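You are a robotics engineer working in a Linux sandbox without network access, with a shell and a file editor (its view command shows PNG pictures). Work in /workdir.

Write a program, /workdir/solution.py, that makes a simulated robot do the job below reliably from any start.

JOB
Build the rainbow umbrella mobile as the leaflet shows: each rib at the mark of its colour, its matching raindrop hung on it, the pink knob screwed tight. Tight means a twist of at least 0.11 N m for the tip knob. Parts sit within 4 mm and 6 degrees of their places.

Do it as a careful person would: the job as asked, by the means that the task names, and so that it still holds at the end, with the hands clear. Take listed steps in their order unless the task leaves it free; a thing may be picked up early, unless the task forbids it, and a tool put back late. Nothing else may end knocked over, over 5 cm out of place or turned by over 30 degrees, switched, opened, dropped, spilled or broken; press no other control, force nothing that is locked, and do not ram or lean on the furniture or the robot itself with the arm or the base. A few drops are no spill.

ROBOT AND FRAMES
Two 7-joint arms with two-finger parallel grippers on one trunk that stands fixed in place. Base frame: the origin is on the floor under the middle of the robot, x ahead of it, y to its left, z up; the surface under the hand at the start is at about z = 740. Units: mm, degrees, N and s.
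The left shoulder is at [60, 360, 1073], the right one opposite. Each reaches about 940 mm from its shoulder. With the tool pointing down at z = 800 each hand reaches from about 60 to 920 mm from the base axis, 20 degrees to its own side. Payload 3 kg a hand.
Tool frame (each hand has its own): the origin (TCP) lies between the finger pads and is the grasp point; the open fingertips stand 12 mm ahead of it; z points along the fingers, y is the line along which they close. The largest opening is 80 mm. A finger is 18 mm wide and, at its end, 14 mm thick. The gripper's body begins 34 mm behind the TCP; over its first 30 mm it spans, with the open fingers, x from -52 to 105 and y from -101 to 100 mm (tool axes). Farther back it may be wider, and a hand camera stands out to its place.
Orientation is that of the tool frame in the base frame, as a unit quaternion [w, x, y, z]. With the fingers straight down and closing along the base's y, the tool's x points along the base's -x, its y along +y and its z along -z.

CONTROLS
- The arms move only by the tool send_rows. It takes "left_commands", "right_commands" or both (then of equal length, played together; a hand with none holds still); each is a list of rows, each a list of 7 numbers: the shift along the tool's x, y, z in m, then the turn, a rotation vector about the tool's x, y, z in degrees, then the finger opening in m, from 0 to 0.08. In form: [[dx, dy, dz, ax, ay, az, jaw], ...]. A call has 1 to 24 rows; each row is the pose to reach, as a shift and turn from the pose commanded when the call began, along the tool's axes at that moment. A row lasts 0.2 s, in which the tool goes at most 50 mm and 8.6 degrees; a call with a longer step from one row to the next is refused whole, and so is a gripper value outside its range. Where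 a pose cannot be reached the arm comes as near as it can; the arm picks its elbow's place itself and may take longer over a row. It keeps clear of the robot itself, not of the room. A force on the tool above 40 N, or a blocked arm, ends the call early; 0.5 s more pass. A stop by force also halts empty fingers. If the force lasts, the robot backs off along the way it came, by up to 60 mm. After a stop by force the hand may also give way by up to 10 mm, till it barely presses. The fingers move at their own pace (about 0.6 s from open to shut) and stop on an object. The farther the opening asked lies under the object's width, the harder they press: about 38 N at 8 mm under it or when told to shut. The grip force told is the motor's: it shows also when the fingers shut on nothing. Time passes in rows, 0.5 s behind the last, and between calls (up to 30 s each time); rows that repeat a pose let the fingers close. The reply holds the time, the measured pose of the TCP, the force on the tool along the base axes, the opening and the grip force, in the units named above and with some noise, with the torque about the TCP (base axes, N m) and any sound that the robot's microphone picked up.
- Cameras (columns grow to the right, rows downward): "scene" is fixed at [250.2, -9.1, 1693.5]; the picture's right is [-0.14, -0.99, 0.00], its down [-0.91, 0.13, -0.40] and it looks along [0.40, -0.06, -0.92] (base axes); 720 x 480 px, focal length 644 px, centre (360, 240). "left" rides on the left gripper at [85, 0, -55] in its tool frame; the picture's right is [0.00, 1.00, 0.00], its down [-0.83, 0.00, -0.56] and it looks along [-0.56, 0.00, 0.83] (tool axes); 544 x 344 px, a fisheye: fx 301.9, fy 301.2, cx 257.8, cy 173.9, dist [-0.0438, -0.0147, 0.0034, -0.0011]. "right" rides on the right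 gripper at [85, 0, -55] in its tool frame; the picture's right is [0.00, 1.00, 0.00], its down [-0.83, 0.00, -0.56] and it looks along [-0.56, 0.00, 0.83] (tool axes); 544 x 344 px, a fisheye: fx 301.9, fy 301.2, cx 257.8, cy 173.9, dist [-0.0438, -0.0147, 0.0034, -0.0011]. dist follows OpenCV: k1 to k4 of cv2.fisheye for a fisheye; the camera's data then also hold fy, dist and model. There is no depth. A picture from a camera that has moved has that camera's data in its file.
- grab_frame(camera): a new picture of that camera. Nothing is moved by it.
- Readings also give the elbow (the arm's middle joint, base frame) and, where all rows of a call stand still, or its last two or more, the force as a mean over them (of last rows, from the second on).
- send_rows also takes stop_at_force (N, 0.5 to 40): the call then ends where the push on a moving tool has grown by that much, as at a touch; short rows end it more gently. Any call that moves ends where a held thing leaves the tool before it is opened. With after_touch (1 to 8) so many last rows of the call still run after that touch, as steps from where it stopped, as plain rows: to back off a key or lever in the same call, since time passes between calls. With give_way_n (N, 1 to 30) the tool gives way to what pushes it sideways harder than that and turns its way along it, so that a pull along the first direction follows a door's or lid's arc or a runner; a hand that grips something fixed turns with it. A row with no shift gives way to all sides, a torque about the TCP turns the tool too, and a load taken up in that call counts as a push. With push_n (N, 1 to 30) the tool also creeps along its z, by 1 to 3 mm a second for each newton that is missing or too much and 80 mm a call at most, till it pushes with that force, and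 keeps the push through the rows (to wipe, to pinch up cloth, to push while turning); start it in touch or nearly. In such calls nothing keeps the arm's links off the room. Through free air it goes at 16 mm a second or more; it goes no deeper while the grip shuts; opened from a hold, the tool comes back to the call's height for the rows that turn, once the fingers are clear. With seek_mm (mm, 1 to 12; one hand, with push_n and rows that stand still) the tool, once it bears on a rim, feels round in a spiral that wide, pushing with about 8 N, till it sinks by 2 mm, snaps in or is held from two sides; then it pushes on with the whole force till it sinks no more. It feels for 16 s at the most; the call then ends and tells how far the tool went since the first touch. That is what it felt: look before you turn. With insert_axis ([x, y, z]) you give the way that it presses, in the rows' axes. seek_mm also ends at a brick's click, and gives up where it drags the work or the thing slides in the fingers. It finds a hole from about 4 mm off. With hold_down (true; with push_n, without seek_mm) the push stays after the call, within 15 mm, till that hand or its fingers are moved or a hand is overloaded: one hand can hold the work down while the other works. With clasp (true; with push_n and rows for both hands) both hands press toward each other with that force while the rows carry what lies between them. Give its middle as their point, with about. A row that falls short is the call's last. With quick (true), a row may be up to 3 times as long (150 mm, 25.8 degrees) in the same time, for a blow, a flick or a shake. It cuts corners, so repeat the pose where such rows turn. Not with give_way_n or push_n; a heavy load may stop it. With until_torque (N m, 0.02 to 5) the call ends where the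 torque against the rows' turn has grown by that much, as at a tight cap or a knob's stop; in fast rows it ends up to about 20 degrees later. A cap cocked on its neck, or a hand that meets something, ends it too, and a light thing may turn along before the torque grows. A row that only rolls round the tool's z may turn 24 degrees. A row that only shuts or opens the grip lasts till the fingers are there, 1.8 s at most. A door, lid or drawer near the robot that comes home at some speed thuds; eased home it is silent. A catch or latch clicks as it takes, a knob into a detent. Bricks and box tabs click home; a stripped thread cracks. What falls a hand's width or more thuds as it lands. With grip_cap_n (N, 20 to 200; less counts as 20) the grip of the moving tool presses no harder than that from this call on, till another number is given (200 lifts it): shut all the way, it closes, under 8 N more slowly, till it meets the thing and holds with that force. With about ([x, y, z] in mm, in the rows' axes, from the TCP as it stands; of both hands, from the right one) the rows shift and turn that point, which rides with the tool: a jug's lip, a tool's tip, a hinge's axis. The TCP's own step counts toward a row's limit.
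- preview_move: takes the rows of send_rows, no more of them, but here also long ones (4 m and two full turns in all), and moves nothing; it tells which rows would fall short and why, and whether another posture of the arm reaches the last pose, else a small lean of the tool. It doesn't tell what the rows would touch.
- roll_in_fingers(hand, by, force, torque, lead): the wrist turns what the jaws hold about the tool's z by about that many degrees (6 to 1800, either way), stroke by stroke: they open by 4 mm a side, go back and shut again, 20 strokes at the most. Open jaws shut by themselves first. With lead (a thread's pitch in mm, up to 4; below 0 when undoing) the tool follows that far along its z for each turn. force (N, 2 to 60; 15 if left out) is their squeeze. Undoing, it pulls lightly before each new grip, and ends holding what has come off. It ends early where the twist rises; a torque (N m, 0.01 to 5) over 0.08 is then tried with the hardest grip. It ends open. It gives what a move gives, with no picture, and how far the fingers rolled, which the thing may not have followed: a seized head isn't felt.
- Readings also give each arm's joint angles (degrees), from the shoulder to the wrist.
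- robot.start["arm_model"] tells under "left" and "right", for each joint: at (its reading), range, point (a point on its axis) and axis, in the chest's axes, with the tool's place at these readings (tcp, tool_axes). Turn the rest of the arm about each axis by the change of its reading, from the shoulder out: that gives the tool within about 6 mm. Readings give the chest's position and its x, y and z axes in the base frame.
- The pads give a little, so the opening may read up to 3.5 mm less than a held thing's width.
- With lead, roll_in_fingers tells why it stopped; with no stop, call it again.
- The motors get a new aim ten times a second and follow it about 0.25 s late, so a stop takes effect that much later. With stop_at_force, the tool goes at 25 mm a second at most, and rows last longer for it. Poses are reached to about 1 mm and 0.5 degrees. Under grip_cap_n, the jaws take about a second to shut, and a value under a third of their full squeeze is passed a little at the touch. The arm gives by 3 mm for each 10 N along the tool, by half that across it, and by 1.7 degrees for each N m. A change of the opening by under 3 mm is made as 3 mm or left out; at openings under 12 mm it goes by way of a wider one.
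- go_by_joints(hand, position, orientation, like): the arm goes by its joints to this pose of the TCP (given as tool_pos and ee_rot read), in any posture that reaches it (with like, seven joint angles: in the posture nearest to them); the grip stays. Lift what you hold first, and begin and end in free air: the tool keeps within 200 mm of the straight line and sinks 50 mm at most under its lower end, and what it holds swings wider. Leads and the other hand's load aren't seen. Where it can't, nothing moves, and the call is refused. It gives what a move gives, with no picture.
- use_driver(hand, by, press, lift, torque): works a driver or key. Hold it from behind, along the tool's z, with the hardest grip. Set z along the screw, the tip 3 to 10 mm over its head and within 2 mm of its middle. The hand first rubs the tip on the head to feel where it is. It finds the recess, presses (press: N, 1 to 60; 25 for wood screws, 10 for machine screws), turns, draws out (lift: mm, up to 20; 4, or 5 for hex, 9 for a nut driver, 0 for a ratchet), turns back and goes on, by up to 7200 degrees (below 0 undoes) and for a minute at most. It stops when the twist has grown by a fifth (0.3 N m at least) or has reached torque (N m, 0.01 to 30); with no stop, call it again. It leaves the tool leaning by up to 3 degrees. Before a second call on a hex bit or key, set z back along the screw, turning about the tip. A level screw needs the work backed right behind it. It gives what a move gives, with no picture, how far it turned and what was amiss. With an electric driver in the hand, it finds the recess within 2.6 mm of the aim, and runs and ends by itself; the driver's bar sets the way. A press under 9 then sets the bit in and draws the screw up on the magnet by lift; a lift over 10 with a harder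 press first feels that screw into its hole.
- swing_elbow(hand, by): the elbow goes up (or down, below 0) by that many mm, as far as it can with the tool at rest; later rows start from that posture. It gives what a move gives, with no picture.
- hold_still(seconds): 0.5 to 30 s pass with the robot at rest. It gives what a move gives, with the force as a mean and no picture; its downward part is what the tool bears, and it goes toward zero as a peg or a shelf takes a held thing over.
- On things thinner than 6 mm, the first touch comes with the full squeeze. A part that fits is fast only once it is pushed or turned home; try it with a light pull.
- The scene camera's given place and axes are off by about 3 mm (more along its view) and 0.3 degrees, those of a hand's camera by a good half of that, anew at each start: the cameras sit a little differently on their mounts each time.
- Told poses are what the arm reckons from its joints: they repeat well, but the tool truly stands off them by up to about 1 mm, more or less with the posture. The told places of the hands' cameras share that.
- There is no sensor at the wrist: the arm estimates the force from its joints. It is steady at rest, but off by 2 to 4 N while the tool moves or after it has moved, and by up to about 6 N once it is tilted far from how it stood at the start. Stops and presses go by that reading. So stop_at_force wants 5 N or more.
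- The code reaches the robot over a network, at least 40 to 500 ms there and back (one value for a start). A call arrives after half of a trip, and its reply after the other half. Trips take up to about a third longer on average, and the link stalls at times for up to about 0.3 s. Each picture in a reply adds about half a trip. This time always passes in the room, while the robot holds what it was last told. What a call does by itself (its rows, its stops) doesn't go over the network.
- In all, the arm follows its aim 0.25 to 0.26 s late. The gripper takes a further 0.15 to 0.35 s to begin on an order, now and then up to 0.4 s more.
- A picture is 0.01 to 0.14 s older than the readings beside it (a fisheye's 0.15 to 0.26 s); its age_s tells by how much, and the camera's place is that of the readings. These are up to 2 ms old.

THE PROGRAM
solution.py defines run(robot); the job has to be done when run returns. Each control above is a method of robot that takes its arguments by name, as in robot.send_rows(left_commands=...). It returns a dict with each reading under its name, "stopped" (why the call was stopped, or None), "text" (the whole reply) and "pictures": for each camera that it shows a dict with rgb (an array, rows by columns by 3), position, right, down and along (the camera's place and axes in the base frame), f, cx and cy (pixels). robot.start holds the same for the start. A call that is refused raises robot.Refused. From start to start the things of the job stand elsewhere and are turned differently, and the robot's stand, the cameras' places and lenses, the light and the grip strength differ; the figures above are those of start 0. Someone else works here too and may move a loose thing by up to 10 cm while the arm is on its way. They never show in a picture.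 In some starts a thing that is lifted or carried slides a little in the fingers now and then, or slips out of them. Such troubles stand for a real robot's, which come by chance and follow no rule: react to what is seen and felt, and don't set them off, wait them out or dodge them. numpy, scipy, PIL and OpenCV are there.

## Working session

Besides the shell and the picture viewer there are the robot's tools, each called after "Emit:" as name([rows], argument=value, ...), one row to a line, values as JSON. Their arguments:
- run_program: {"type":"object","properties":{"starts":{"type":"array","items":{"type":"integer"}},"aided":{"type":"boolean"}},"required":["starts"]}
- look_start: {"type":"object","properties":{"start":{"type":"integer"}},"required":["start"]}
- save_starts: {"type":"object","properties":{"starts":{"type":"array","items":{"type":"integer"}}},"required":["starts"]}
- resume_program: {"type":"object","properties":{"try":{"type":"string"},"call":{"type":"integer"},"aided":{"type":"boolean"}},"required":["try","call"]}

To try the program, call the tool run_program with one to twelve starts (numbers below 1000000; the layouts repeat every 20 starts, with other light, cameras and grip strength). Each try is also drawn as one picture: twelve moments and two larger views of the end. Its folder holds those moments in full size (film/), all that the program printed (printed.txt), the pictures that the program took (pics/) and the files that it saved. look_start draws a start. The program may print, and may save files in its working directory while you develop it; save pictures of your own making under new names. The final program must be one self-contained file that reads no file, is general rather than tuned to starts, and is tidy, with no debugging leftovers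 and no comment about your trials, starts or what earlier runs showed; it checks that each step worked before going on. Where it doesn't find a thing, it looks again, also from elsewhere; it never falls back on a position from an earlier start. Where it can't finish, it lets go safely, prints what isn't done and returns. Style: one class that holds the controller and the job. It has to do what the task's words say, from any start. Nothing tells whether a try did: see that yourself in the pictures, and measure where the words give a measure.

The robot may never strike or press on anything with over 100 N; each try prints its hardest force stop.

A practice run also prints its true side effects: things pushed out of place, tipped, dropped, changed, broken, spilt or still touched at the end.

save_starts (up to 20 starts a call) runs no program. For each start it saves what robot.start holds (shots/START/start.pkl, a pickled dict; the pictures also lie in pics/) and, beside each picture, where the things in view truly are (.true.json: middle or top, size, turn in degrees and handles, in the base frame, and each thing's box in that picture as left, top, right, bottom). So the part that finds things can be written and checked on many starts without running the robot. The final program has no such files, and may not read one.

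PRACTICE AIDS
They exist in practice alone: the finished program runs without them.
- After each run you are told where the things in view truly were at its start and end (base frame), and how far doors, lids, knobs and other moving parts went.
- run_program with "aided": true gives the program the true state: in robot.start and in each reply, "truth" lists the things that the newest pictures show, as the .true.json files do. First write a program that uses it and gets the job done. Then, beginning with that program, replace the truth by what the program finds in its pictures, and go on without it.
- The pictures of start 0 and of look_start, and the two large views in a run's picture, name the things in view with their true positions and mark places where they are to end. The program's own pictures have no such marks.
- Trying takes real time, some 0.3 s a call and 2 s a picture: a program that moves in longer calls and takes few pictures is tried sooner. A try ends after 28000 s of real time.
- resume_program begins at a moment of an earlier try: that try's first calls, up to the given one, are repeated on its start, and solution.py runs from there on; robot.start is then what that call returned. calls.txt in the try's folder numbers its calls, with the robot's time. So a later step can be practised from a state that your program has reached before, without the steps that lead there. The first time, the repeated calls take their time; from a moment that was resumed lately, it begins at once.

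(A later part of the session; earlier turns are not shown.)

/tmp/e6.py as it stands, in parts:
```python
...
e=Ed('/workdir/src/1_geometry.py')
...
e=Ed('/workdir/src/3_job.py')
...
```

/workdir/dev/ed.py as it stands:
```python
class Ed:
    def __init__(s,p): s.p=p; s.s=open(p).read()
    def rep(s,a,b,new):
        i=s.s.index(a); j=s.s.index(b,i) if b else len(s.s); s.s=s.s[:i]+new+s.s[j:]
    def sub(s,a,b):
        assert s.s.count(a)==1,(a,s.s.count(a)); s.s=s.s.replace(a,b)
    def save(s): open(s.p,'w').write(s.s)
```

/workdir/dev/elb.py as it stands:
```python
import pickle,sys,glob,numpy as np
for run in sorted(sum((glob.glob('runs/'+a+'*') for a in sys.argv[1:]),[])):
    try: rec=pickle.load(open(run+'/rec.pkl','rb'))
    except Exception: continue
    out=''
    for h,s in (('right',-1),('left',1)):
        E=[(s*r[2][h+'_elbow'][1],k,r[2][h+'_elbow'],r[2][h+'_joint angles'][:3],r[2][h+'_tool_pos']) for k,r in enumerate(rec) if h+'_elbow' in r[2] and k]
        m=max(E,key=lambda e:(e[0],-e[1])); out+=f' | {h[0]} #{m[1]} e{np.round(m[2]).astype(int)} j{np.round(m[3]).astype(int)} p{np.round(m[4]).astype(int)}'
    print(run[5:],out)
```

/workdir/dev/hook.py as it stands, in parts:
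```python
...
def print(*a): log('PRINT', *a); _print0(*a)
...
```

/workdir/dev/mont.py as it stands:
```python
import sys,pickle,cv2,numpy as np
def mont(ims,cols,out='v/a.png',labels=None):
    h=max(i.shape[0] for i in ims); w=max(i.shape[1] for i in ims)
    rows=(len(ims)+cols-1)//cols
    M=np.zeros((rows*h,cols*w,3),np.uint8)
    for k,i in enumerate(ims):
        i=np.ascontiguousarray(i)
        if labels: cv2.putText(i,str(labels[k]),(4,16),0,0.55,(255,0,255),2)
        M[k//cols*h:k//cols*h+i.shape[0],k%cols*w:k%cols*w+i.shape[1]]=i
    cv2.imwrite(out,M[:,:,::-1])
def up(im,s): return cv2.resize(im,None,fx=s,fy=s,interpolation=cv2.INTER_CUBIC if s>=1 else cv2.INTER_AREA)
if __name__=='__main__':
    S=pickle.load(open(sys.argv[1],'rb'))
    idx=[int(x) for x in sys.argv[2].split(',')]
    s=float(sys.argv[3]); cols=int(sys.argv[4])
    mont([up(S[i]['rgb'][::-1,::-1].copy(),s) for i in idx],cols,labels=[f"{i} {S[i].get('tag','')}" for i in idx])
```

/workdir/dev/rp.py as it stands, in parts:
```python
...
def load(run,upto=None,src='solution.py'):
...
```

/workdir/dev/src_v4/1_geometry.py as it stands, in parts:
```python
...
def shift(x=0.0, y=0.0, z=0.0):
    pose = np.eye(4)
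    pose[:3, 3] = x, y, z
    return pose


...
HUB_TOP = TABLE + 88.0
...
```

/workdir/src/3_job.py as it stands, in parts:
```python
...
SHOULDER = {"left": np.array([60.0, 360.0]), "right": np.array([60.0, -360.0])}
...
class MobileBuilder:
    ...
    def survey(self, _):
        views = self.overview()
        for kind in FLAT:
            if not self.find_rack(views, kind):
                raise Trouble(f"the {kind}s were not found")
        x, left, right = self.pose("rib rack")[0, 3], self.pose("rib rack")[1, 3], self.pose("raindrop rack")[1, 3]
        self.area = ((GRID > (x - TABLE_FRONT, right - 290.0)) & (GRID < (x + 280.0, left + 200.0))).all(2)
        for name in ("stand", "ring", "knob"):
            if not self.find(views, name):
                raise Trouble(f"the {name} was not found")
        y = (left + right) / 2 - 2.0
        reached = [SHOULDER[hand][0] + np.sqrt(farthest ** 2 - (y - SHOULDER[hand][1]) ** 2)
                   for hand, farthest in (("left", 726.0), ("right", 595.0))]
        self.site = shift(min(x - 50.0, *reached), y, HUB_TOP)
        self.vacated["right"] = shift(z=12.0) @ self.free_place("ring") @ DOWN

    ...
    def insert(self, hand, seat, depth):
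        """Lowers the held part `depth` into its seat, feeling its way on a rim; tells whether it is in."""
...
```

```bash
cd /workdir && sed -n 505,520p runs/059_start724/log.txt | cut -c1-400; python3 - <<'E'
import pickle,numpy as np
rec=pickle.load(open('runs/059_start724/rec.pkl','rb'))
np.set_printoptions(suppress=True,precision=3,linewidth=200)
for k in (306,307,308):
    print(k,rec[k][0],{a:(np.array(b) if 'commands' in a else b) for a,b in rec[k][1].items()})
    print(rec[k][2].get('text'))
s=pickle.load(open('shots/4/start.pkl','rb')) if __import__('os').path.exists('shots/4/start.pkl') else None
print(s and s['arm_model']['right'])
E
ls dev; ls shots | head -40
```

```text
#305 send r 7  p [ 549.1 -339.1 1025. ] F [-0.6  0.4  0.3] M -0.19 w 3.9 t 870.7 
#306 send r 8  p [ 375.6 -149.  1024.5] F [-0.5  1.5  2.4] M -0.14 w 3.9 t 873.0 
#307 picture right
   fit151 stand None x10 v1 d [-1.13 -0.7  -0.05  0.01  0.1  -0.23] share 0.58 n 510 at [ 501.3  -97.6  828.  -157.9    0.1    0. ]
   fit152 stand None x1 v1 d [ 1.33  0.17 -0.06 -0.    0.   -0.24] share 0.86 n 30 at [ 500.1  -98.3  827.9 -158.1    0.1    0. ]
   far end [0.32 0.   0.18]
   fit153 rib 0 x1 v1 d [-1.01  0.71 -0.   -0.13 -0.01  0.11] share 0.85 n 117 at [ 481.8 -106.4  827.9 -158.     1.6   -0.1]
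#308 send r 9  p [ 376.1 -150.3 1023.3] F [-0.4  0.2  1.4] M -0.11 w 3.9 t 876.5 STOP stopped in row 1 (right hand): the arm was blocked (forearm on something outside); the com
     text: the right forearm leant on something, up to 38 N
PRINT red raindrop: the right hand did not get where it should
#309 go_b r 0 {'hand': 'right', 'position': [376.1, -150.3, 1023.3], 'orientation': [-0.018, 0.831, -0.556, 0.013], 'like': [33.88920711772201, -34.3, 0.0, 153.5, -25.7, 55.2, -58.7]} p [ 376.1 -150.7 1023.3] F [ 0.  -0.2  0.2] M -0.14 w 3.9 t 878.1 
#310 send r 17  p [ 498.9 -207.5 1025. ] F [0.2 1.8 1.7] M -0.15 w 3.9 t 882.3 
#311 send r 3  p [ 499.3 -207.1 1020.4] F [0.7 0.6 2.4] M 0.03 w 3.9 t 883.6 
#312 send l 18  p [ 484.2  -43.  1095.1] F [-0.3 -0.4 -1.5] M 0.0 w 15.6 t 888.0 
#313 picture left
#314 send l 18  p [ 488.9  339.8 1058.5] F [ 1.1 -0.4 -0.1] M -0.04 w 15.6 t 892.8 
306 send_rows {'right_commands': array([[ -0.016,   0.014,   0.   ,   0.201,  -0.08 ,  -1.835,   0.   ],
       [ -0.048,   0.043,   0.   ,   0.61 ,  -0.222,  -5.506,   0.   ],
       [ -0.079,   0.072,   0.   ,   1.03 ,  -0.337,  -9.177,   0.   ],
       [ -0.111,   0.101,   0.   ,   1.457,  -0.426, -12.847,   0.   ],
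       [ -0.143,   0.13 ,   0.   ,   1.893,  -0.488, -16.518,   0.   ],
       [ -0.175,   0.159,   0.   ,   2.335,  -0.523, -20.187,   0.   ],
       [ -0.19 ,   0.173,   0.   ,   2.559,  -0.53 , -22.022,   0.   ],
       [ -0.19 ,   0.173,   0.   ,   2.559,  -0.53 , -22.022,   0.   ]])}
clock: 873.0
left_tool_pos: [339.6, 339.9, 1129.6]
left_ee_rot: [-0.001, 0.0, 1.0, 0.002]
left_ft_force: [1.1, -0.1, -2.2]
left_moment: [0.02, 0.07, 0.01]
left_grip_width: 15.6
left_grip_force: 0.0
left_joint angles: [4.4, -52.4, -0.1, 153.7, -0.3, 78.8, 4.3]
left_elbow: [-139.1, 376.0, 1331.0]
right_tool_pos: [375.6, -149.0, 1024.5]
right_ee_rot: [-0.017, 0.831, -0.556, 0.013]
right_ft_force: [-0.5, 1.5, 2.4]
right_moment: [-0.17, -0.1, -0.14]
right_grip_width: 3.9
right_grip_force: 33.1
right_joint angles: [33.5, -27.8, 0.4, 154.5, -0.5, 50.8, -78.2]
right_elbow: [-2.1, -400.2, 1391.0]
right joints allow a turn about the tool's z of: [240.0, -180.0]
chest position: [-0.0, 0.3, 1073.1]
chest axes: [[1.0, 0.0, 0.0], [0.0, 1.0, -0.0001], [0.0, 0.0001, 1.0]]
307 grab_frame {'camera': 'right'}
taken
308 send_rows {'right_commands': array([[-0.   ,  0.001,  0.019, -0.107, -0.026,  0.058,  0.   ],
       [-0.   ,  0.002,  0.058, -0.32 , -0.078,  0.173,  0.   ],
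       [-0.   ,  0.004,  0.097, -0.534, -0.129,  0.288,  0.   ],
       [-0.   ,  0.005,  0.135, -0.748, -0.179,  0.403,  0.   ],
       [-0.   ,  0.006,  0.155, -0.855, -0.205,  0.461,  0.   ],
       [-0.   ,  0.006,  0.157,  2.895, -0.189,  0.471,  0.   ],
       [-0.   ,  0.007,  0.161, 10.395, -0.158,  0.489,  0.   ],
       [-0.   ,  0.007,  0.164, 14.145, -0.143,  0.498,  0.   ],
       [-0.   ,  0.007,  0.164, 14.145, -0.143,  0.498,  0.   ]])}
clock: 876.5
left_tool_pos: [339.9, 339.6, 1129.6]
left_ee_rot: [-0.001, 0.0, 1.0, 0.002]
left_ft_force: [0.4, 0.1, -0.6]
left_moment: [0.03, 0.07, 0.02]
left_grip_width: 15.6
left_grip_force: 0.0
left_joint angles: [4.4, -52.4, -0.2, 153.7, -0.3, 78.8, 4.3]
left_elbow: [-139.1, 376.0, 1331.0]
right_tool_pos: [376.1, -150.3, 1023.3]
right_ee_rot: [-0.018, 0.831, -0.556, 0.013]
right_ft_force: [-0.4, 0.2, 1.4]
right_moment: [-0.2, -0.02, -0.11]
right_grip_width: 3.9
right_grip_force: 33.5
right_joint angles: [71.4, -34.3, -37.3, 153.5, -25.7, 55.2, -58.7]
right_elbow: [68.0, -493.2, 1371.0]
right joints allow a turn about the tool's z of: [240.0, -180.0]
the right forearm leant on something, up to 38 N
chest position: [0.2, -0.0, 1073.1]
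chest axes: [[1.0, 0.0, -0.0002], [0.0, 1.0, 0.0002], [0.0002, -0.0002, 1.0]]
stops so far: 1
stopped in row 1 (right hand): the arm was blocked (forearm on something outside); the commanded pose is now the measured one
{'at': [4.33, -24.97, 4.82, 138.92, 2.17, 65.94, 7.87], 'range': [[-164.0, 164.0], [-99.0, 99.0], [-164.0, 164.0], [6.0, 174.0], [-164.0, 164.0], [-33.0, 179.0], [-209.0, 119.0]], 'point': [[60.0, -360.0, 0.0], [60.0, -360.0, 0.0], [-73.0, -370.1, 286.5], [0.8, -357.5, 321.2], [381.1, -302.2, 240.2], [381.1, -302.2, 240.2], [468.4, -290.3, 133.2]], 'axis': [[0.0, 0.0, 1.0], [-0.0755, 0.9971, 0.0], [-0.4209, -0.0319, 0.9065], [-0.1512, 0.9879, -0.0355], [0.905, 0.1239, -0.407], [-0.136, 0.9907, -0.0008], [0.0008, -0.0007, -1.0]], 'slides': [False, False, False, False, False, False, False], 'tcp': [468.4, -290.4, 33.2], 'tool_axes': [[-1.0, 0.0009, -0.0008], [0.0009, 1.0, -0.0007], [0.0008, -0.0007, -1.0]]}
L
LL
S
an.py
ask.py
base.py
cal1.py
cal2.py
cases.py
dev.py
dr.py
ds.py
e1.py
e2.py
e3.py
e4.py
ed.py
el.py
elb.py
f1.py
fe.py
fe2.py
fe3.py
fin.py
gb.py
geo.py
he.py
hook.py
j7.py
j8.py
jn.py
jt.py
k1.py
k2.py
kn.py
kn2.py
kn3.py
kn4.py
lay.py
mc.py
mc2.py
mk.sh
mont.py
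o1.py
o2.py
off.py
ov.py
plan.py
ref1.py
ref2.py
ref3.py
ref4.py
ref5.py
restate.py
rg.py
rh.py
rp.py
rv.py
slides.py
sol021.py
src_v1
src_v2
src_v3
src_v4
t0.py
t1.py
t2.py
t3.py
t4.py
t5.py
th.py
tip.py
tr.py
tu.py
var.py
x1.py
x10.py
x11.py
x12.py
x13.py
x14.py
x15.py
x2.py
x3.py
x4.py
x5.py
x6.py
x7.py
x8.py
x9.py
xr.py
yw.py
0
1
10
11
12
13
14
15
16
17
18
19
2
3
4
5
6
7
8
9
```

```bash
cd /workdir && python3 - <<'E'
import pickle,glob,numpy as np
for run in sorted(glob.glob('runs/059*')+glob.glob('runs/05[4-7]*')):
    try: rec=pickle.load(open(run+'/rec.pkl','rb'))
    except Exception: continue
    h='right'
    E=[(r[2][h+'_joint angles'],r[2][h+'_tool_pos'],k) for k,r in enumerate(rec) if h+'_elbow' in r[2] and k>250 and r[2][h+'_tool_pos'][2]<900 and r[2][h+'_tool_pos'][1]>-280]
    if not E: continue
    m=max(E,key=lambda e:e[0][3]); d=min(np.hypot(e[1][0]-60,e[1][1]+360) for e in E)
    print(run[5:],int(run.split('start')[1])%20,np.round(m[0]).astype(int),np.round(m[1]).astype(int),m[2],'dmin %.0f'%d)
E
ls shots/4 shots/4/pics; cat shots/4/pics/*scene*.true.json | python3 -c "
import json,sys
d=json.load(sys.stdin)
for t in (d if isinstance(d,list) else d.get('things',d)): print(str(t)[:200])"
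```

```text
059_start711 11 [  11    8   19  151   34    7 -149] [ 477 -152  860] 341 dmin 465
059_start715 15 [  20    8   10  150   42    9 -157] [ 474 -154  861] 398 dmin 463
059_start717 17 [   5    7   17  153   42    8 -154] [ 492 -226  861] 352 dmin 452
059_start718 18 [  11    8   17  150   36   10 -154] [ 482 -160  862] 298 dmin 464
059_start719 19 [ 27   5   3 158 -13   0 -77] [ 430 -120  860] 348 dmin 441
059_start723 3 [ 39   7  -7 152 -34   5 -43] [436 -88 866] 353 dmin 464
059_start724 4 [ 32  -1 -10 164 -54   0 -36] [ 379 -148  863] 322 dmin 380
059_start727 7 [ 31   8  -5 154 -22   2 -60] [ 461 -129  860] 277 dmin 462
059_start729 9 [ 26   7   4 155 -26   2 -63] [ 436 -103  860] 295 dmin 456
059_start732 12 [ 28   9   0 149 -40   8 -32] [ 463 -106  861] 306 dmin 476
shots/4:
pics
start.pkl

shots/4/pics:
000_left.json
000_left.png
000_left.true.json
000_right.json
000_right.png
000_right.true.json
000_scene.json
000_scene.png
000_scene.true.json
{'name': 'mobile stand', 'centre': [531.0, -134.0, 824.0], 'size': [130.0, 130.0, 167.0], 'yaw': -175.0, 'tilt': 0, 'foot_top_z': [740.0, 907.0], 'box': [326, 203, 406, 319]}
{'name': 'umbrella rib', 'centre': [445.0, 133.0, 779.0], 'size': [105.0, 4.0, 72.0], 'yaw': 90.0, 'tilt': 0, 'foot_top_z': [743.0, 816.0], 'box': [312, 363, 356, 461]}
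{'name': 'raindrop pendant', 'centre': [550.0, -337.0, 784.0], 'size': [36.0, 4.0, 83.0], 'yaw': -90.0, 'tilt': 0, 'foot_top_z': [743.0, 826.0], 'box': [398, 191, 407, 227]}
{'name': 'umbrella rib', 'centre': [550.0, 133.0, 779.0], 'size': [105.0, 4.0, 72.0], 'yaw': 90.0, 'tilt': 0, 'foot_top_z': [743.0, 816.0], 'box': [237, 337, 286, 427]}
{'name': 'raindrop pendant', 'centre': [614.0, -337.0, 784.0], 'size': [36.0, 4.0, 83.0], 'yaw': -90.0, 'tilt': 0, 'foot_top_z': [743.0, 826.0], 'box': [369, 184, 377, 215]}
{'name': 'umbrella rib', 'centre': [655.0, 133.0, 779.0], 'size': [105.0, 4.0, 72.0], 'yaw': 90.0, 'tilt': 0, 'foot_top_z': [743.0, 816.0], 'box': [169, 313, 222, 397]}
{'name': 'raindrop pendant', 'centre': [454.0, -273.0, 784.0], 'size': [36.0, 4.0, 83.0], 'yaw': -90.0, 'tilt': 0, 'foot_top_z': [743.0, 826.0], 'box': [435, 219, 444, 257]}
{'name': 'umbrella rib', 'centre': [515.0, 133.0, 779.0], 'size': [105.0, 4.0, 72.0], 'yaw': 90.0, 'tilt': 0, 'foot_top_z': [743.0, 816.0], 'box': [261, 346, 309, 438]}
{'name': 'raindrop pendant', 'centre': [518.0, -273.0, 784.0], 'size': [36.0, 4.0, 83.0], 'yaw': -90.0, 'tilt': 0, 'foot_top_z': [743.0, 826.0], 'box': [401, 211, 411, 248]}
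{'name': 'umbrella rib', 'centre': [620.0, 133.0, 779.0], 'size': [105.0, 4.0, 72.0], 'yaw': 90.0, 'tilt': 0, 'foot_top_z': [743.0, 816.0], 'box': [191, 321, 243, 407]}
{'name': 'raindrop pendant', 'centre': [582.0, -273.0, 784.0], 'size': [36.0, 4.0, 83.0], 'yaw': -90.0, 'tilt': 0, 'foot_top_z': [743.0, 826.0], 'box': [371, 202, 379, 236]}
{'name': 'umbrella rib', 'centre': [480.0, 133.0, 779.0], 'size': [105.0, 4.0, 72.0], 'yaw': 90.0, 'tilt': 0, 'foot_top_z': [743.0, 816.0], 'box': [286, 354, 332, 449]}
{'name': 'raindrop pendant', 'centre': [646.0, -273.0, 784.0], 'size': [36.0, 4.0, 83.0], 'yaw': -90.0, 'tilt': 0, 'foot_top_z': [743.0, 826.0], 'box': [338, 195, 348, 231]}
{'name': 'umbrella rib', 'centre': [585.0, 133.0, 779.0], 'size': [105.0, 4.0, 72.0], 'yaw': 90.0, 'tilt': 0, 'foot_top_z': [743.0, 816.0], 'box': [213, 329, 264, 417]}
{'name': 'raindrop pendant', 'centre': [486.0, -337.0, 784.0], 'size': [36.0, 4.0, 83.0], 'yaw': -90.0, 'tilt': 0, 'foot_top_z': [743.0, 826.0], 'box': [430, 198, 439, 235]}
{'name': 'crown ring', 'centre': [412.0, 1.0, 746.0], 'size': [38.0, 36.0, 12.0], 'yaw': -65.0, 'tilt': 0, 'foot_top_z': [740.0, 752.0], 'box': [389, 356, 417, 382]}
```

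Emit:
look_start(start=4)

```text
clock: 0.0
left_tool_pos: [573.7, 132.5, 1063.9]
left_ee_rot: [0.001, 0.0, 1.0, 0.0]
left_ft_force: [0.0, 0.0, 0.0]
left_moment: [0.0, 0.0, 0.0]
left_grip_width: 80.0
left_grip_force: 0.0
left_joint angles: [18.4, 2.8, 5.6, 116.2, -0.3, 60.9, 24.1]
left_elbow: [149.9, 322.0, 1385.0]
right_tool_pos: [468.5, -290.4, 1106.2]
right_ee_rot: [0.0, 0.001, 1.0, 0.0]
right_ft_force: [0.0, 0.0, 0.0]
right_moment: [0.0, 0.0, 0.0]
right_grip_width: 80.0
right_grip_force: 0.1
right_joint angles: [4.3, -25.0, 4.8, 138.9, 2.2, 65.9, 7.9]
right_elbow: [0.8, -358.0, 1394.0]
chest position: [0.1, -0.1, 1073.2]
chest axes: [[1.0, -0.0002, 0.0], [0.0002, 1.0, 0.0], [0.0, 0.0, 1.0]]
pictures: runs/060_start4/pics/000_scene.png, runs/060_start4/pics/000_right.png, runs/060_start4/pics/000_left.png
```

View /workdir/runs/060_start4/pics/000_scene.png

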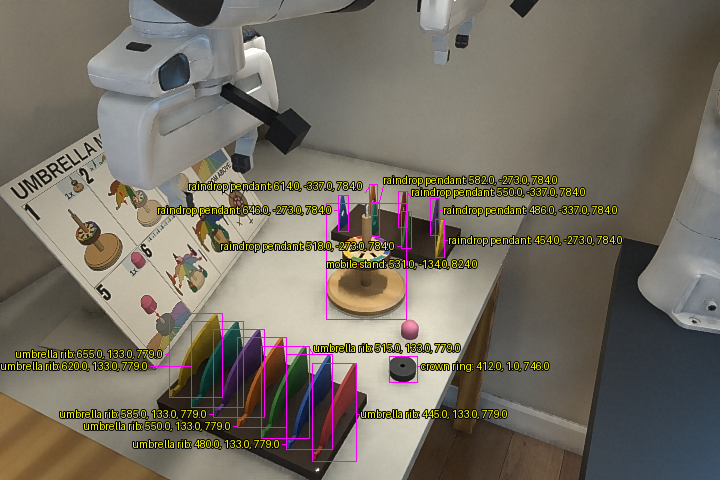

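```bash
cd /workdir && ls runs/059_start724 runs/059_start724/film | head -40; cat dev/rp.py | head -40
```

```text
runs/059_start724:
calls.txt
film
film.png
log.txt
pics
printed.txt
rec.pkl
solution.py
states.pkl

runs/059_start724/film:
00_0s.png
01_41s.png
02_80s.png
03_106s.png
04_154s.png
05_214s.png
06_321s.png
07_448s.png
08_745s.png
09_923s.png
10_1079s.png
11_1257s.png
"""offline replay of a recorded run through the current solution.py: rp.load(run) -> namespace with _FITS"""
import sys,pickle; sys.path.insert(0,'dev')
from mont import *
def load(run,upto=None,src='solution.py'):
    G={}; exec(open(src).read(),G)
    rec=pickle.load(open(f'runs/{run}/rec.pkl','rb'))[:upto]
    class Dead:
        Refused=RuntimeError
        def __getattr__(s,n): raise EOFError
    try: (G.get('experiment') or G['_run0'])(G['Spy'](Dead(),rec))
    except Exception as e: print('replay ended:',repr(e)[:200])
    G['rec']=rec
    return G
def overlay(G,v,items,others=(),s=3,pad=20,reach=2,size=None):
    im=up(np.clip(v['rgb'],0,255).astype(np.uint8),s); P=[]
    for it in items:
        pts,sl,off,w=G['match_edges'](v,it,reach,[*v['hands'],*others,*(m for m in items if m is not it)])
        if not len(pts): continue
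        px=G['project'](v,pts); P.append(px)
        for p,o,k in zip(px,off,w):
            c=(0,255,0) if k>0 and abs(o)<1 else (255,255,0) if k>0 else (255,0,255)
            cv2.circle(im,tuple(int(round(a*16)) for a in (p+0.5)*s-0.5),16,c,-1,cv2.LINE_AA,4)
    if P:
        P=np.vstack(P); lo=np.maximum(P.min(0)-pad,0); hi=P.max(0)+pad
        im=im[int(lo[1]*s):int(hi[1]*s),int(lo[0]*s):int(hi[0]*s)]
    if size: im=im[:size[1],:size[0]]
    return im[::-1,::-1].copy()
def show(G,ids,cols=3,s=3,**kw):
    ims=[];lab=[]
    for i in ids:
        f=G['_FITS'][i]; items=[{**it,'pose':f['out'][0]@it['pose']} for it in f['items']]
        for v in f['views']:
            ims.append(overlay(G,v,items,f['others'],s,**kw)); lab.append(f"{i} {f['out'][1]:.2f}")
    mont(ims,cols,labels=lab)
def pics(run,ids=None,cols=3,s=1):
    rec=pickle.load(open(f'runs/{run}/rec.pkl','rb'))
    P=[(i,r[2]['pictures'][r[1]['camera']]['rgb']) for i,r in enumerate(rec) if r[0]=='grab_frame' and (ids is None or i in ids)]
    mont([up(p[::-1,::-1].copy(),s) for i,p in P],cols,labels=[i for i,p in P])
if __name__=='__main__':
    a=sys.argv
```

```bash
cd /workdir && python3 - <<'E'
import json,numpy as np
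c=json.load(open('runs/060_start4/pics/000_scene.json')); print(c)
P=np.array(c['position']);R=np.array([c['right'],c['down'],c['along']])
def ray(u,v): return np.array([(u-c['cx'])/c['f'],(v-c['cy'])/c['f'],1])@R
def at(u,v,z): r=ray(u,v); return P+r*(z-P[2])/r[2]
print(at(158,366,740),at(292,208,740),at(225,290,740))
# left top corner: same y as left foot
f=at(158,366,740); r=ray(0,186); print(P+r*(f[1]-P[1])/r[1])
E
python3 - <<'E'
from PIL import Image
im=Image.open('/workdir/runs/060_start4/pics/000_scene.png').crop((0,120,360,400)).resize((1080,840),Image.LANCZOS); im.save('/workdir/v/a.png')
E
```

```text
{'position': [230.9, 505.9, 1312.8], 'right': [-0.8979, -0.4403, 0.0], 'down': [-0.2421, 0.4938, -0.8352], 'along': [0.3677, -0.7499, -0.5499], 'f': 551.1, 'cx': 360.0, 'cy': 240.0, 'age_s': 0.071}
[726.854706 138.174378 740.      ] [ 793.58487611 -321.47189065  740.        ] [748.78234849 -40.86808311 740.        ]
[935.12591603 138.174378   975.75181618]
```

View /workdir/v/a.png

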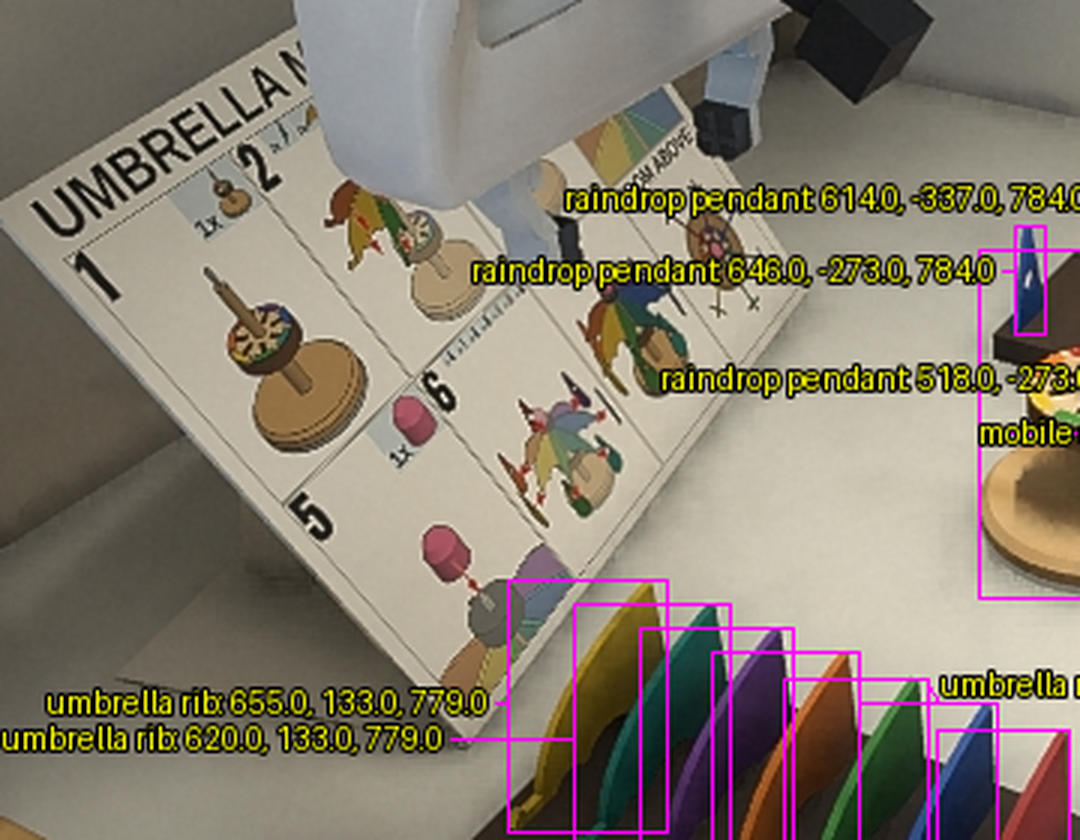

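```bash
cd /workdir && cat > dev/lf.py <<'E'
import sys,pickle,json,numpy as np,cv2
sys.path.insert(0,'dev')
from mont import *
L={**{k:(600,0) for k in (0,1,5,6,8,10,11,13,15,18,19)},3:(650,0),9:(650,0),12:(650,-50),**{k:(650,-100) for k in (2,14,16,17)},4:(550,-50),7:(700,-50)}
ims=[]
for s in range(20):
    c=pickle.load(open(f'shots/{s}/start.pkl','rb'))['pictures']['scene']
    rx,off=L[s]
    X,Y=np.meshgrid(np.arange(rx+400,rx-100,-2.5),np.arange(off+350,off-450,-2.5),indexing='ij')
    P=np.stack([X,Y,0*X+740],-1)-c['position']
    d=P@np.array(c['along']); u=P@np.array(c['right'])/d*c['f']+c['cx']; v=P@np.array(c['down'])/d*c['f']+c['cy']
    im=cv2.remap(np.ascontiguousarray(c['rgb']),u.astype(np.float32),v.astype(np.float32),cv2.INTER_LINEAR)
    for b,col in ((150,(255,0,0)),(200,(0,255,0)),(250,(0,0,255))):
        r=int((400-b)/2.5); im[r,::4]=col
    ims.append(im)
mont(ims,4,labels=list(range(20)))
E
python3 dev/lf.py
```

```text
(no output)
```

View /workdir/v/a.png

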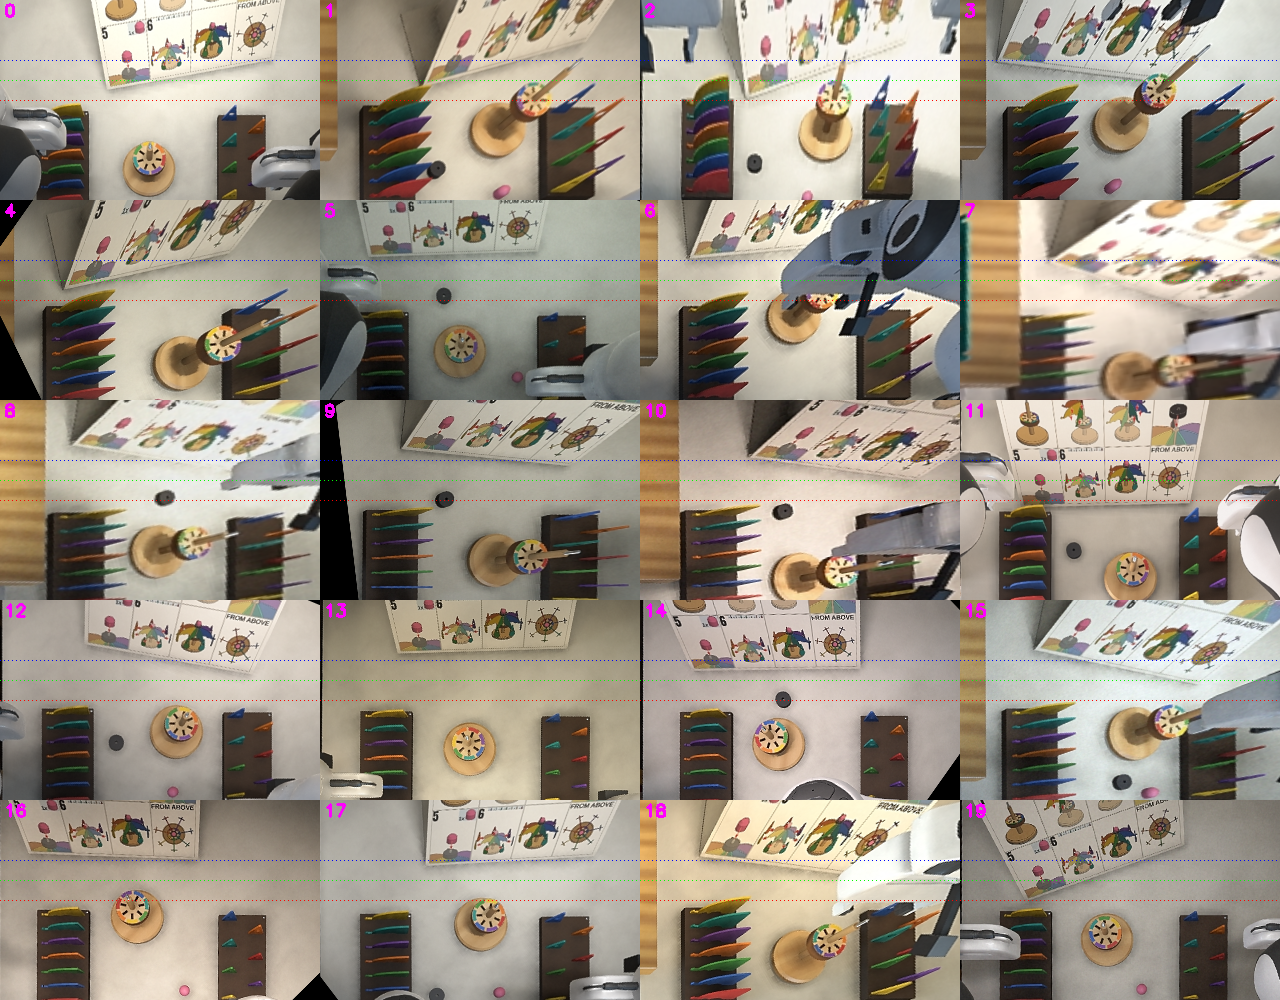

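```bash
cd /workdir && python3 - <<'E'
import sys; sys.path.insert(0,'dev')
from ed import Ed
e=Ed('src/3_job.py')
e.sub('''        reached = [SHOULDER[hand][0] + np.sqrt(farthest ** 2 - (y - SHOULDER[hand][1]) ** 2)
                   for hand, farthest in (("left", 726.0), ("right", 595.0))]
        self.site = shift(min(x - 50.0, *reached), y, HUB_TOP)
''','''        nearest, *farthest = [SHOULDER[hand][0] + np.sqrt(distance ** 2 - (y - SHOULDER[hand][1]) ** 2)
                              for hand, distance in (("right", 556.0), ("right", 595.0), ("left", 726.0))]
        self.site = shift(min(max(x - 50.0, nearest), *farthest), y, HUB_TOP)
''')
e.save()
E
dev/mk.sh; cat dev/mk.sh; awk 'length>120' src/*.py
```

```text
#!/bin/bash
# mk.sh [experiment files]: dev build
cd /workdir; cat src/*.py dev/hook.py "$@" > solution.py; python3 -c "import ast;ast.parse(open('solution.py').read())"
```

Emit:
run_program(starts=[744,764,784])

```text
start 744: the program ran to its end; ended at 1348 s after 577 calls; force stops 1, the hardest at 40 N; side effects: none; picture: runs/061_start744/film.png
truly, at the start (base frame, mm): mobile stand middle [531.0, -134.0, 824.0], turned -175.0 degrees; umbrella rib middle [445.0, 133.0, 779.0], turned 90.0 degrees; raindrop pendant middle [550.0, -337.0, 784.0], turned -90.0 degrees; umbrella rib middle [550.0, 133.0, 779.0], turned 90.0 degrees; raindrop pendant middle [614.0, -337.0, 784.0], turned -90.0 degrees; umbrella rib middle [655.0, 133.0, 779.0], turned 90.0 degrees; raindrop pendant middle [454.0, -273.0, 784.0], turned -90.0 degrees; umbrella rib middle [515.0, 133.0, 779.0], turned 90.0 degrees; raindrop pendant middle [518.0, -273.0, 784.0], turned -90.0 degrees; umbrella rib middle [620.0, 133.0, 779.0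], turned 90.0 degrees; raindrop pendant middle [582.0, -273.0, 784.0], turned -90.0 degrees; umbrella rib middle [480.0, 133.0, 779.0], turned 90.0 degrees; raindrop pendant middle [646.0, -273.0, 784.0], turned -90.0 degrees; umbrella rib middle [585.0, 133.0, 779.0], turned 90.0 degrees; raindrop pendant middle [486.0, -337.0, 784.0], turned -90.0 degrees; crown ring middle [412.0, 1.0, 746.0], turned -65.0 degrees
truly, at the end (base frame, mm): mobile stand middle [546.0, -86.0, 824.0], turned -46.0 degrees; umbrella rib middle [568.0, -28.0, 850.0], turned 70.0 degrees; raindrop pendant middle [582.0, 11.0, 821.0], turned -20.0 degrees; umbrella rib middle [514.0, -33.0, 850.0], turned 121.0 degrees; raindrop pendant middle [492.0, 3.0, 821.0], turned -149.0 degrees; umbrella rib middle [484.0, -78.0, 850.0], turned 173.0 degrees; raindrop pendant middle [443.0, -73.0, 821.0], turned -96.0 degrees; umbrella rib middle [501.0, -130.0, 850.0], turned -136.0 degrees; raindrop pendant middle [471.0, -159.0, 821.0], turned -44.0 degrees; umbrella rib middle [552.0, -148.0, 850.0], turned -84.0 degrees; raindrop pendant middle [557.0, -187.0, 821.0], turned -174.0 degrees; umbrella rib middle [598.0, -120.0, 850.0], turned -33.0 degrees; raindrop pendant middle [634.0, -143.0, 821.0], turned -122.0 degrees; umbrella rib middle [605.0, -67.0, 849.0], turned 19.0 degrees; raindrop pendant middle [644.0, -54.0, 821.0], turned -75.0 degrees; crown ring middle [546.0, -86.0, 892.0], turned 113.0 degrees
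red raindrop: the red raindrop has slipped out
red raindrop: the stand was in the way of the red raindrop
red raindrop: the red raindrop has slipped out
red raindrop: the red raindrop hangs askew

start 764: the program ran to its end; ended at 1144 s after 446 calls; force stops 0; side effects: none; picture: runs/061_start764/film.png
truly, at the start (base frame, mm): mobile stand middle [531.0, -134.0, 824.0], turned -175.0 degrees; umbrella rib middle [445.0, 133.0, 779.0], turned 90.0 degrees; raindrop pendant middle [550.0, -337.0, 784.0], turned -90.0 degrees; umbrella rib middle [550.0, 133.0, 779.0], turned 90.0 degrees; raindrop pendant middle [614.0, -337.0, 784.0], turned -90.0 degrees; umbrella rib middle [655.0, 133.0, 779.0], turned 90.0 degrees; raindrop pendant middle [454.0, -273.0, 784.0], turned -90.0 degrees; umbrella rib middle [515.0, 133.0, 779.0], turned 90.0 degrees; raindrop pendant middle [518.0, -273.0, 784.0], turned -90.0 degrees; umbrella rib middle [620.0, 133.0, 779.0], turned 90.0 degrees; raindrop pendant middle [582.0, -273.0, 784.0], turned -90.0 degrees; umbrella rib middle [480.0, 133.0, 779.0], turned 90.0 degrees; raindrop pendant middle [646.0, -273.0, 784.0], turned -90.0 degrees; umbrella rib middle [585.0, 133.0, 779.0], turned 90.0 degrees; raindrop pendant middle [486.0, -337.0, 784.0], turned -90.0 degrees; crown ring middle [412.0, 1.0, 746.0], turned -65.0 degrees
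truly, at the end (base frame, mm): mobile stand middle [540.0, -89.0, 824.0], turned 99.0 degrees; umbrella rib middle [489.0, -124.0, 850.0], turned -146.0 degrees; raindrop pendant middle [454.0, -147.0, 821.0], turned -53.0 degrees; umbrella rib middle [536.0, -151.0, 850.0], turned -93.0 degrees; raindrop pendant middle [533.0, -193.0, 821.0], turned 177.0 degrees; umbrella rib middle [586.0, -130.0, 850.0], turned -42.0 degrees; raindrop pendant middle [617.0, -158.0, 821.0], turned -133.0 degrees; umbrella rib middle [601.0, -79.0, 850.0], turned 9.0 degrees; raindrop pendant middle [641.0, -72.0, 821.0], turned -80.0 degrees; umbrella rib middle [570.0, -35.0, 850.0], turned 61.0 degrees; raindrop pendant middle [591.0, 2.0, 821.0], turned -28.0 degrees; umbrella rib middle [516.0, -32.0, 850.0], turned 113.0 degrees; raindrop pendant middle [499.0, 7.0, 821.0], turned -158.0 degrees; umbrella rib middle [480.0, -72.0, 850.0], turned 164.0 degrees; raindrop pendant middle [440.0, -60.0, 821.0], turned -105.0 degrees; crown ring middle [539.0, -89.0, 892.0], turned -122.0 degrees

start 784: the program ran to its end; ended at 1108 s after 484 calls; force stops 0; side effects: none; picture: runs/061_start784/film.png
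truly, at the start (base frame, mm): mobile stand middle [531.0, -134.0, 824.0], turned -175.0 degrees; umbrella rib middle [445.0, 133.0, 779.0], turned 90.0 degrees; raindrop pendant middle [550.0, -337.0, 784.0], turned -90.0 degrees; umbrella rib middle [550.0, 133.0, 779.0], turned 90.0 degrees; raindrop pendant middle [614.0, -337.0, 784.0], turned -90.0 degrees; umbrella rib middle [655.0, 133.0, 779.0], turned 90.0 degrees; raindrop pendant middle [454.0, -273.0, 784.0], turned -90.0 degrees; umbrella rib middle [515.0, 133.0, 779.0], turned 90.0 degrees; raindrop pendant middle [518.0, -273.0, 784.0], turned -90.0 degrees; umbrella rib middle [620.0, 133.0, 779.0], turned 90.0 degrees; raindrop pendant middle [582.0, -273.0, 784.0], turned -90.0 degrees; umbrella rib middle [480.0, 133.0, 779.0], turned 90.0 degrees; raindrop pendant middle [646.0, -273.0, 784.0], turned -90.0 degrees; umbrella rib middle [585.0, 133.0, 779.0], turned 90.0 degrees; raindrop pendant middle [486.0, -337.0, 784.0], turned -90.0 degrees; crown ring middle [412.0, 1.0, 746.0], turned -65.0 degrees
truly, at the end (base frame, mm): mobile stand middle [541.0, -86.0, 824.0], turned 40.0 degrees; umbrella rib middle [485.0, -61.0, 849.0], turned 156.0 degrees; raindrop pendant middle [447.0, -43.0, 821.0], turned -115.0 degrees; umbrella rib middle [485.0, -114.0, 850.0], turned -154.0 degrees; raindrop pendant middle [448.0, -132.0, 821.0], turned -64.0 degrees; umbrella rib middle [529.0, -147.0, 850.0], turned -102.0 degrees; raindrop pendant middle [520.0, -187.0, 821.0], turned -14.0 degrees; umbrella rib middle [580.0, -134.0, 850.0], turned -51.0 degrees; raindrop pendant middle [606.0, -167.0, 821.0], turned -140.0 degrees; umbrella rib middle [603.0, -85.0, 850.0], turned 1.0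 degrees; raindrop pendant middle [645.0, -84.0, 821.0], turned -88.0 degrees; umbrella rib middle [579.0, -37.0, 850.0], turned 52.0 degrees; raindrop pendant middle [605.0, -4.0, 821.0], turned -38.0 degrees; umbrella rib middle [525.0, -26.0, 850.0], turned 105.0 degrees; raindrop pendant middle [514.0, 14.0, 821.0], turned -165.0 degrees; crown ring middle [542.0, -87.0, 892.0], turned -179.0 degrees
knob: the knob is not to be seen
yellow raindrop: the yellow raindrop hangs askew
```

```bash
cd /workdir && python3 dev/elb.py 061; grep -l leant runs/061*/log.txt; grep -n "STOP\|PRINT" runs/061_start744/log.txt | cut -c1-230 | tail -40
```

```text
061_start744  | r #20 e[  86 -388 1397] j[ 15 -10 -24] p[ 490 -430  960] | l #509 e[-133  429 1328] j[ 16 -53  -9] p[ 340  340 1130]
061_start764  | r #420 e[  46 -390 1398] j[ 20 -18 -16] p[ 486 -338 1026] | l #200 e[-132  433 1327] j[ 17 -53 -10] p[ 340  341 1129]
061_start784  | r #42 e[ 262 -392 1327] j[-9 24  0] p[ 490 -430  754] | l #305 e[-135  413 1329] j[ 12 -53  -6] p[ 340  340 1130]
51:#24 send r 14 {'stop_at_force': 8.0} p [ 488.6 -429.3  756.1] F [-1.2  0.1  0.1] M -0.01 w 25.0 t 53.4 STOP stopped in row 14 (right hand): the force on the tool changed by as much as was asked; the
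114:#70 send l 20 {'stop_at_force': 7.0} p [ 560.3 -123.8  889.6] F [-0.5 -1.   0.7] M 0.04 w 3.6 t 152.2 STOP stopped in row 10 (left hand): the force on the tool changed by as much as was asked; the 
115:#71 send l 4 {'push_n': 10.0, 'seek_mm': 4.0, 'insert_axis': [0.006100419991222274, -0.0016655686177280088, 0.9999800051786587]} p [ 560.  -123.4  875.9] F [ 0.2 -1.6  0.5] M -0.06 w 3.6 t 156.6 STOP stopped in row 4 (left han
149:#91 send l 20 {'stop_at_force': 7.0} p [582.8 -98.  888.4] F [-1.1 -0.2  0.7] M 0.04 w 3.6 t 194.1 STOP stopped in row 10 (left hand): the force on the tool changed by as much as was asked; the 
150:#92 send l 4 {'push_n': 10.0, 'seek_mm': 4.0, 'insert_axis': [0.0019800356406415314, -0.0002820050760913696, 0.9999979999639992]} p [582.1 -98.8 875.6] F [-0.8  0.7  1.9] M -0.01 w 3.6 t 198.4 STOP stopped in row 4 (left hand)
247:#149 send l 20 {'stop_at_force': 7.0} p [515.4 -61.4 888. ] F [ 0.5 -0.1 -0.1] M 0.05 w 3.6 t 301.6 STOP stopped in row 14 (left hand): the force on the tool changed by as much as was asked; the 
282:#170 send l 20 {'stop_at_force': 7.0} p [507.2 -95.2 888.5] F [ 0.4 -0.6  0.4] M 0.04 w 3.6 t 356.6 STOP stopped in row 13 (left hand): the force on the tool changed by as much as was asked; the 
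283:#171 send l 4 {'push_n': 10.0, 'seek_mm': 4.0, 'insert_axis': [0.0001638797122911783, -0.001992537477491521, 0.9999980014669233]} p [507.6 -95.4 876.3] F [-0.6 -0.5  1.4] M 0.01 w 3.6 t 359.6 STOP stopped in row 4 (left hand):
316:#190 send l 20 {'stop_at_force': 7.0} p [ 527.2 -123.9  889.4] F [-0.8 -0.6  1.5] M 0.08 w 3.6 t 396.2 STOP stopped in row 10 (left hand): the force on the tool changed by as much as was asked; the 
317:#191 send l 4 {'push_n': 10.0, 'seek_mm': 4.0, 'insert_axis': [0.0, -0.0, 0.9999999999999998]} p [ 524.1 -123.3  875.1] F [-0.4 -0.1  2. ] M 0.07 w 3.6 t 403.4 STOP stopped in row 4 (left hand): it sank and bears again, or is 
350:#212 send r 13 {'stop_at_force': 7.0} p [545.1 -89.3 901.7] F [-1.9 -1.5 -0.7] M -0.18 w 35.5 t 444.7 STOP stopped in row 13 (right hand): the force on the tool changed by as much as was asked; the
424:#260 roll r 0 {'hand': 'right', 'by': 720, 'force': 15.0, 'torque': 0.22, 'lead': 1.2} p [544.2 -92.3 914.8] F [-0.6 -0.8 -0.9] M -0.25 w 38.8 t 712.4 STOP the twist at the wrist rose to the torque asked for
471:#285 send r 9  p [590.6  32.5 860.9] F [-1.3 -0.3  0.2] M -0.18 w 0.0 t 759.6 STOP stopped in row 8 (right hand): the held thing left the tool; the commanded pose is now the
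472:PRINT red raindrop: the red raindrop has slipped out
518:PRINT red raindrop: the stand was in the way of the red raindrop
570:#349 send r 7  p [ 616.1 -394.3 1027.8] F [-0.5 -1.3 -2. ] M -0.17 w 0.0 t 902.0 STOP stopped in row 6 (right hand): the held thing left the tool; the commanded pose is now the
572:PRINT red raindrop: the red raindrop has slipped out
597:#364 send r 12 {'stop_at_force': 7.0} p [ 594.9 -386.6  752.6] F [-0.8 -1.6 -0.4] M -0.17 w 49.8 t 941.0 STOP stopped in row 9 (right hand): the force on the tool changed by as much as was asked; the 
678:PRINT red raindrop: the red raindrop hangs askew
813:#491 send r 2  p [ 465.7 -162.6  856.1] F [ 1.8 -1.3 -1.2] M -0.15 w 11.9 t 1188.6 STOP stopped in row 1 (right hand): the force on the tool passed its limit at 40 N (the reading
947:#561 send r 8 {'stop_at_force': 7.0} p [651.2 -49.8 857.8] F [-4.1 -0.3  0.2] M -0.12 w 3.8 t 1315.7 STOP stopped in row 7 (right hand): the force on the tool changed by as much as was asked; the 
```

```bash
cd /workdir && grep -n -B8 -A12 "PRINT knob" runs/061_start784/log.txt | cut -c1-200
```

```text
40-#14 go_b r 0 {'hand': 'right', 'position': [430.5, -72.7, 960.9], 'orientation': [-0.001, -0.052, 0.999, 0.002], 'like': [37.67780491832464, -4.4, 0.0, 141.4, 2.5, 42.7, 29.9]} p [430.7 -72.8 960.7
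41-#15 send r 6  p [430.3 -74.2 805.9] F [ 0.8  0.6 -0.9] M 0.03 w 38.8 t 29.6 
42-#16 picture right
43-   fit24 knob 7 x1 v1 d [-1.03 -0.91 -0.01  0.   -0.   -0.  ] share 0.50 n 38 at [428.7 -74.  739.9 -38.6  -0.    0. ]
44-   fit25 knob 7 x1 v1 d [0. 0. 0. 0. 0. 0.] share 0.00 n 0 at [554. 286. 740.  -0.   0.   0.]
45-   fit26 knob 7 x1 v1 d [0. 0. 0. 0. 0. 0.] share 0.00 n 0 at [456. 114. 740.  -0.   0.   0.]
46-   fit27 knob 7 x1 v1 d [0. 0. 0. 0. 0. 0.] share 0.00 n 0 at [576. 308. 740.  -0.   0.   0.]
47-   fit28 knob 7 x1 v1 d [0. 0. 0. 0. 0. 0.] share 0.00 n 0 at [458. 182. 740.  -0.   0.   0.]
48:PRINT knob: the knob is not to be seen
49-#17 send r 2  p [430.3 -74.1 806.2] F [ 0.8  0.7 -0.9] M 0.03 w 46.6 t 31.7 
50-#18 send r 6  p [430.2 -74.  836.2] F [-0.5  0.6 -0.4] M -0.16 w 46.6 t 33.7 
51-#19 send r 13  p [429.9 -73.7 960. ] F [-0.7  0.6 -0.9] M -0.08 w 46.6 t 37.1 
52-#20 send r 7  p [396.6 -52.3 964.8] F [ 0.5  0.8 -0.1] M 0.01 w 79.6 t 39.3 
53-#21 picture right
54-#22 send r 12  p [ 403.2 -103.2  964.6] F [ 0.1  1.1 -0.5] M -0.02 w 79.6 t 43.0 
55-#23 picture right
56-#24 send r 12  p [ 455.  -105.9  965.6] F [ 0.3  0.8 -1.3] M -0.15 w 79.6 t 46.8 
57-#25 picture right
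58-#26 send r 12  p [464.7 -55.  964.7] F [-1.3  0.1 -0.9] M 0.05 w 79.6 t 50.4 
59-#27 picture right
60-   fit29 knob 7 x1 v4 d [-4.87  2.96 -1.45  2.65  2.42  0.02] share 0.63 n 176 at [429.1 -73.  738.5   0.1   2.4   2.7]
```

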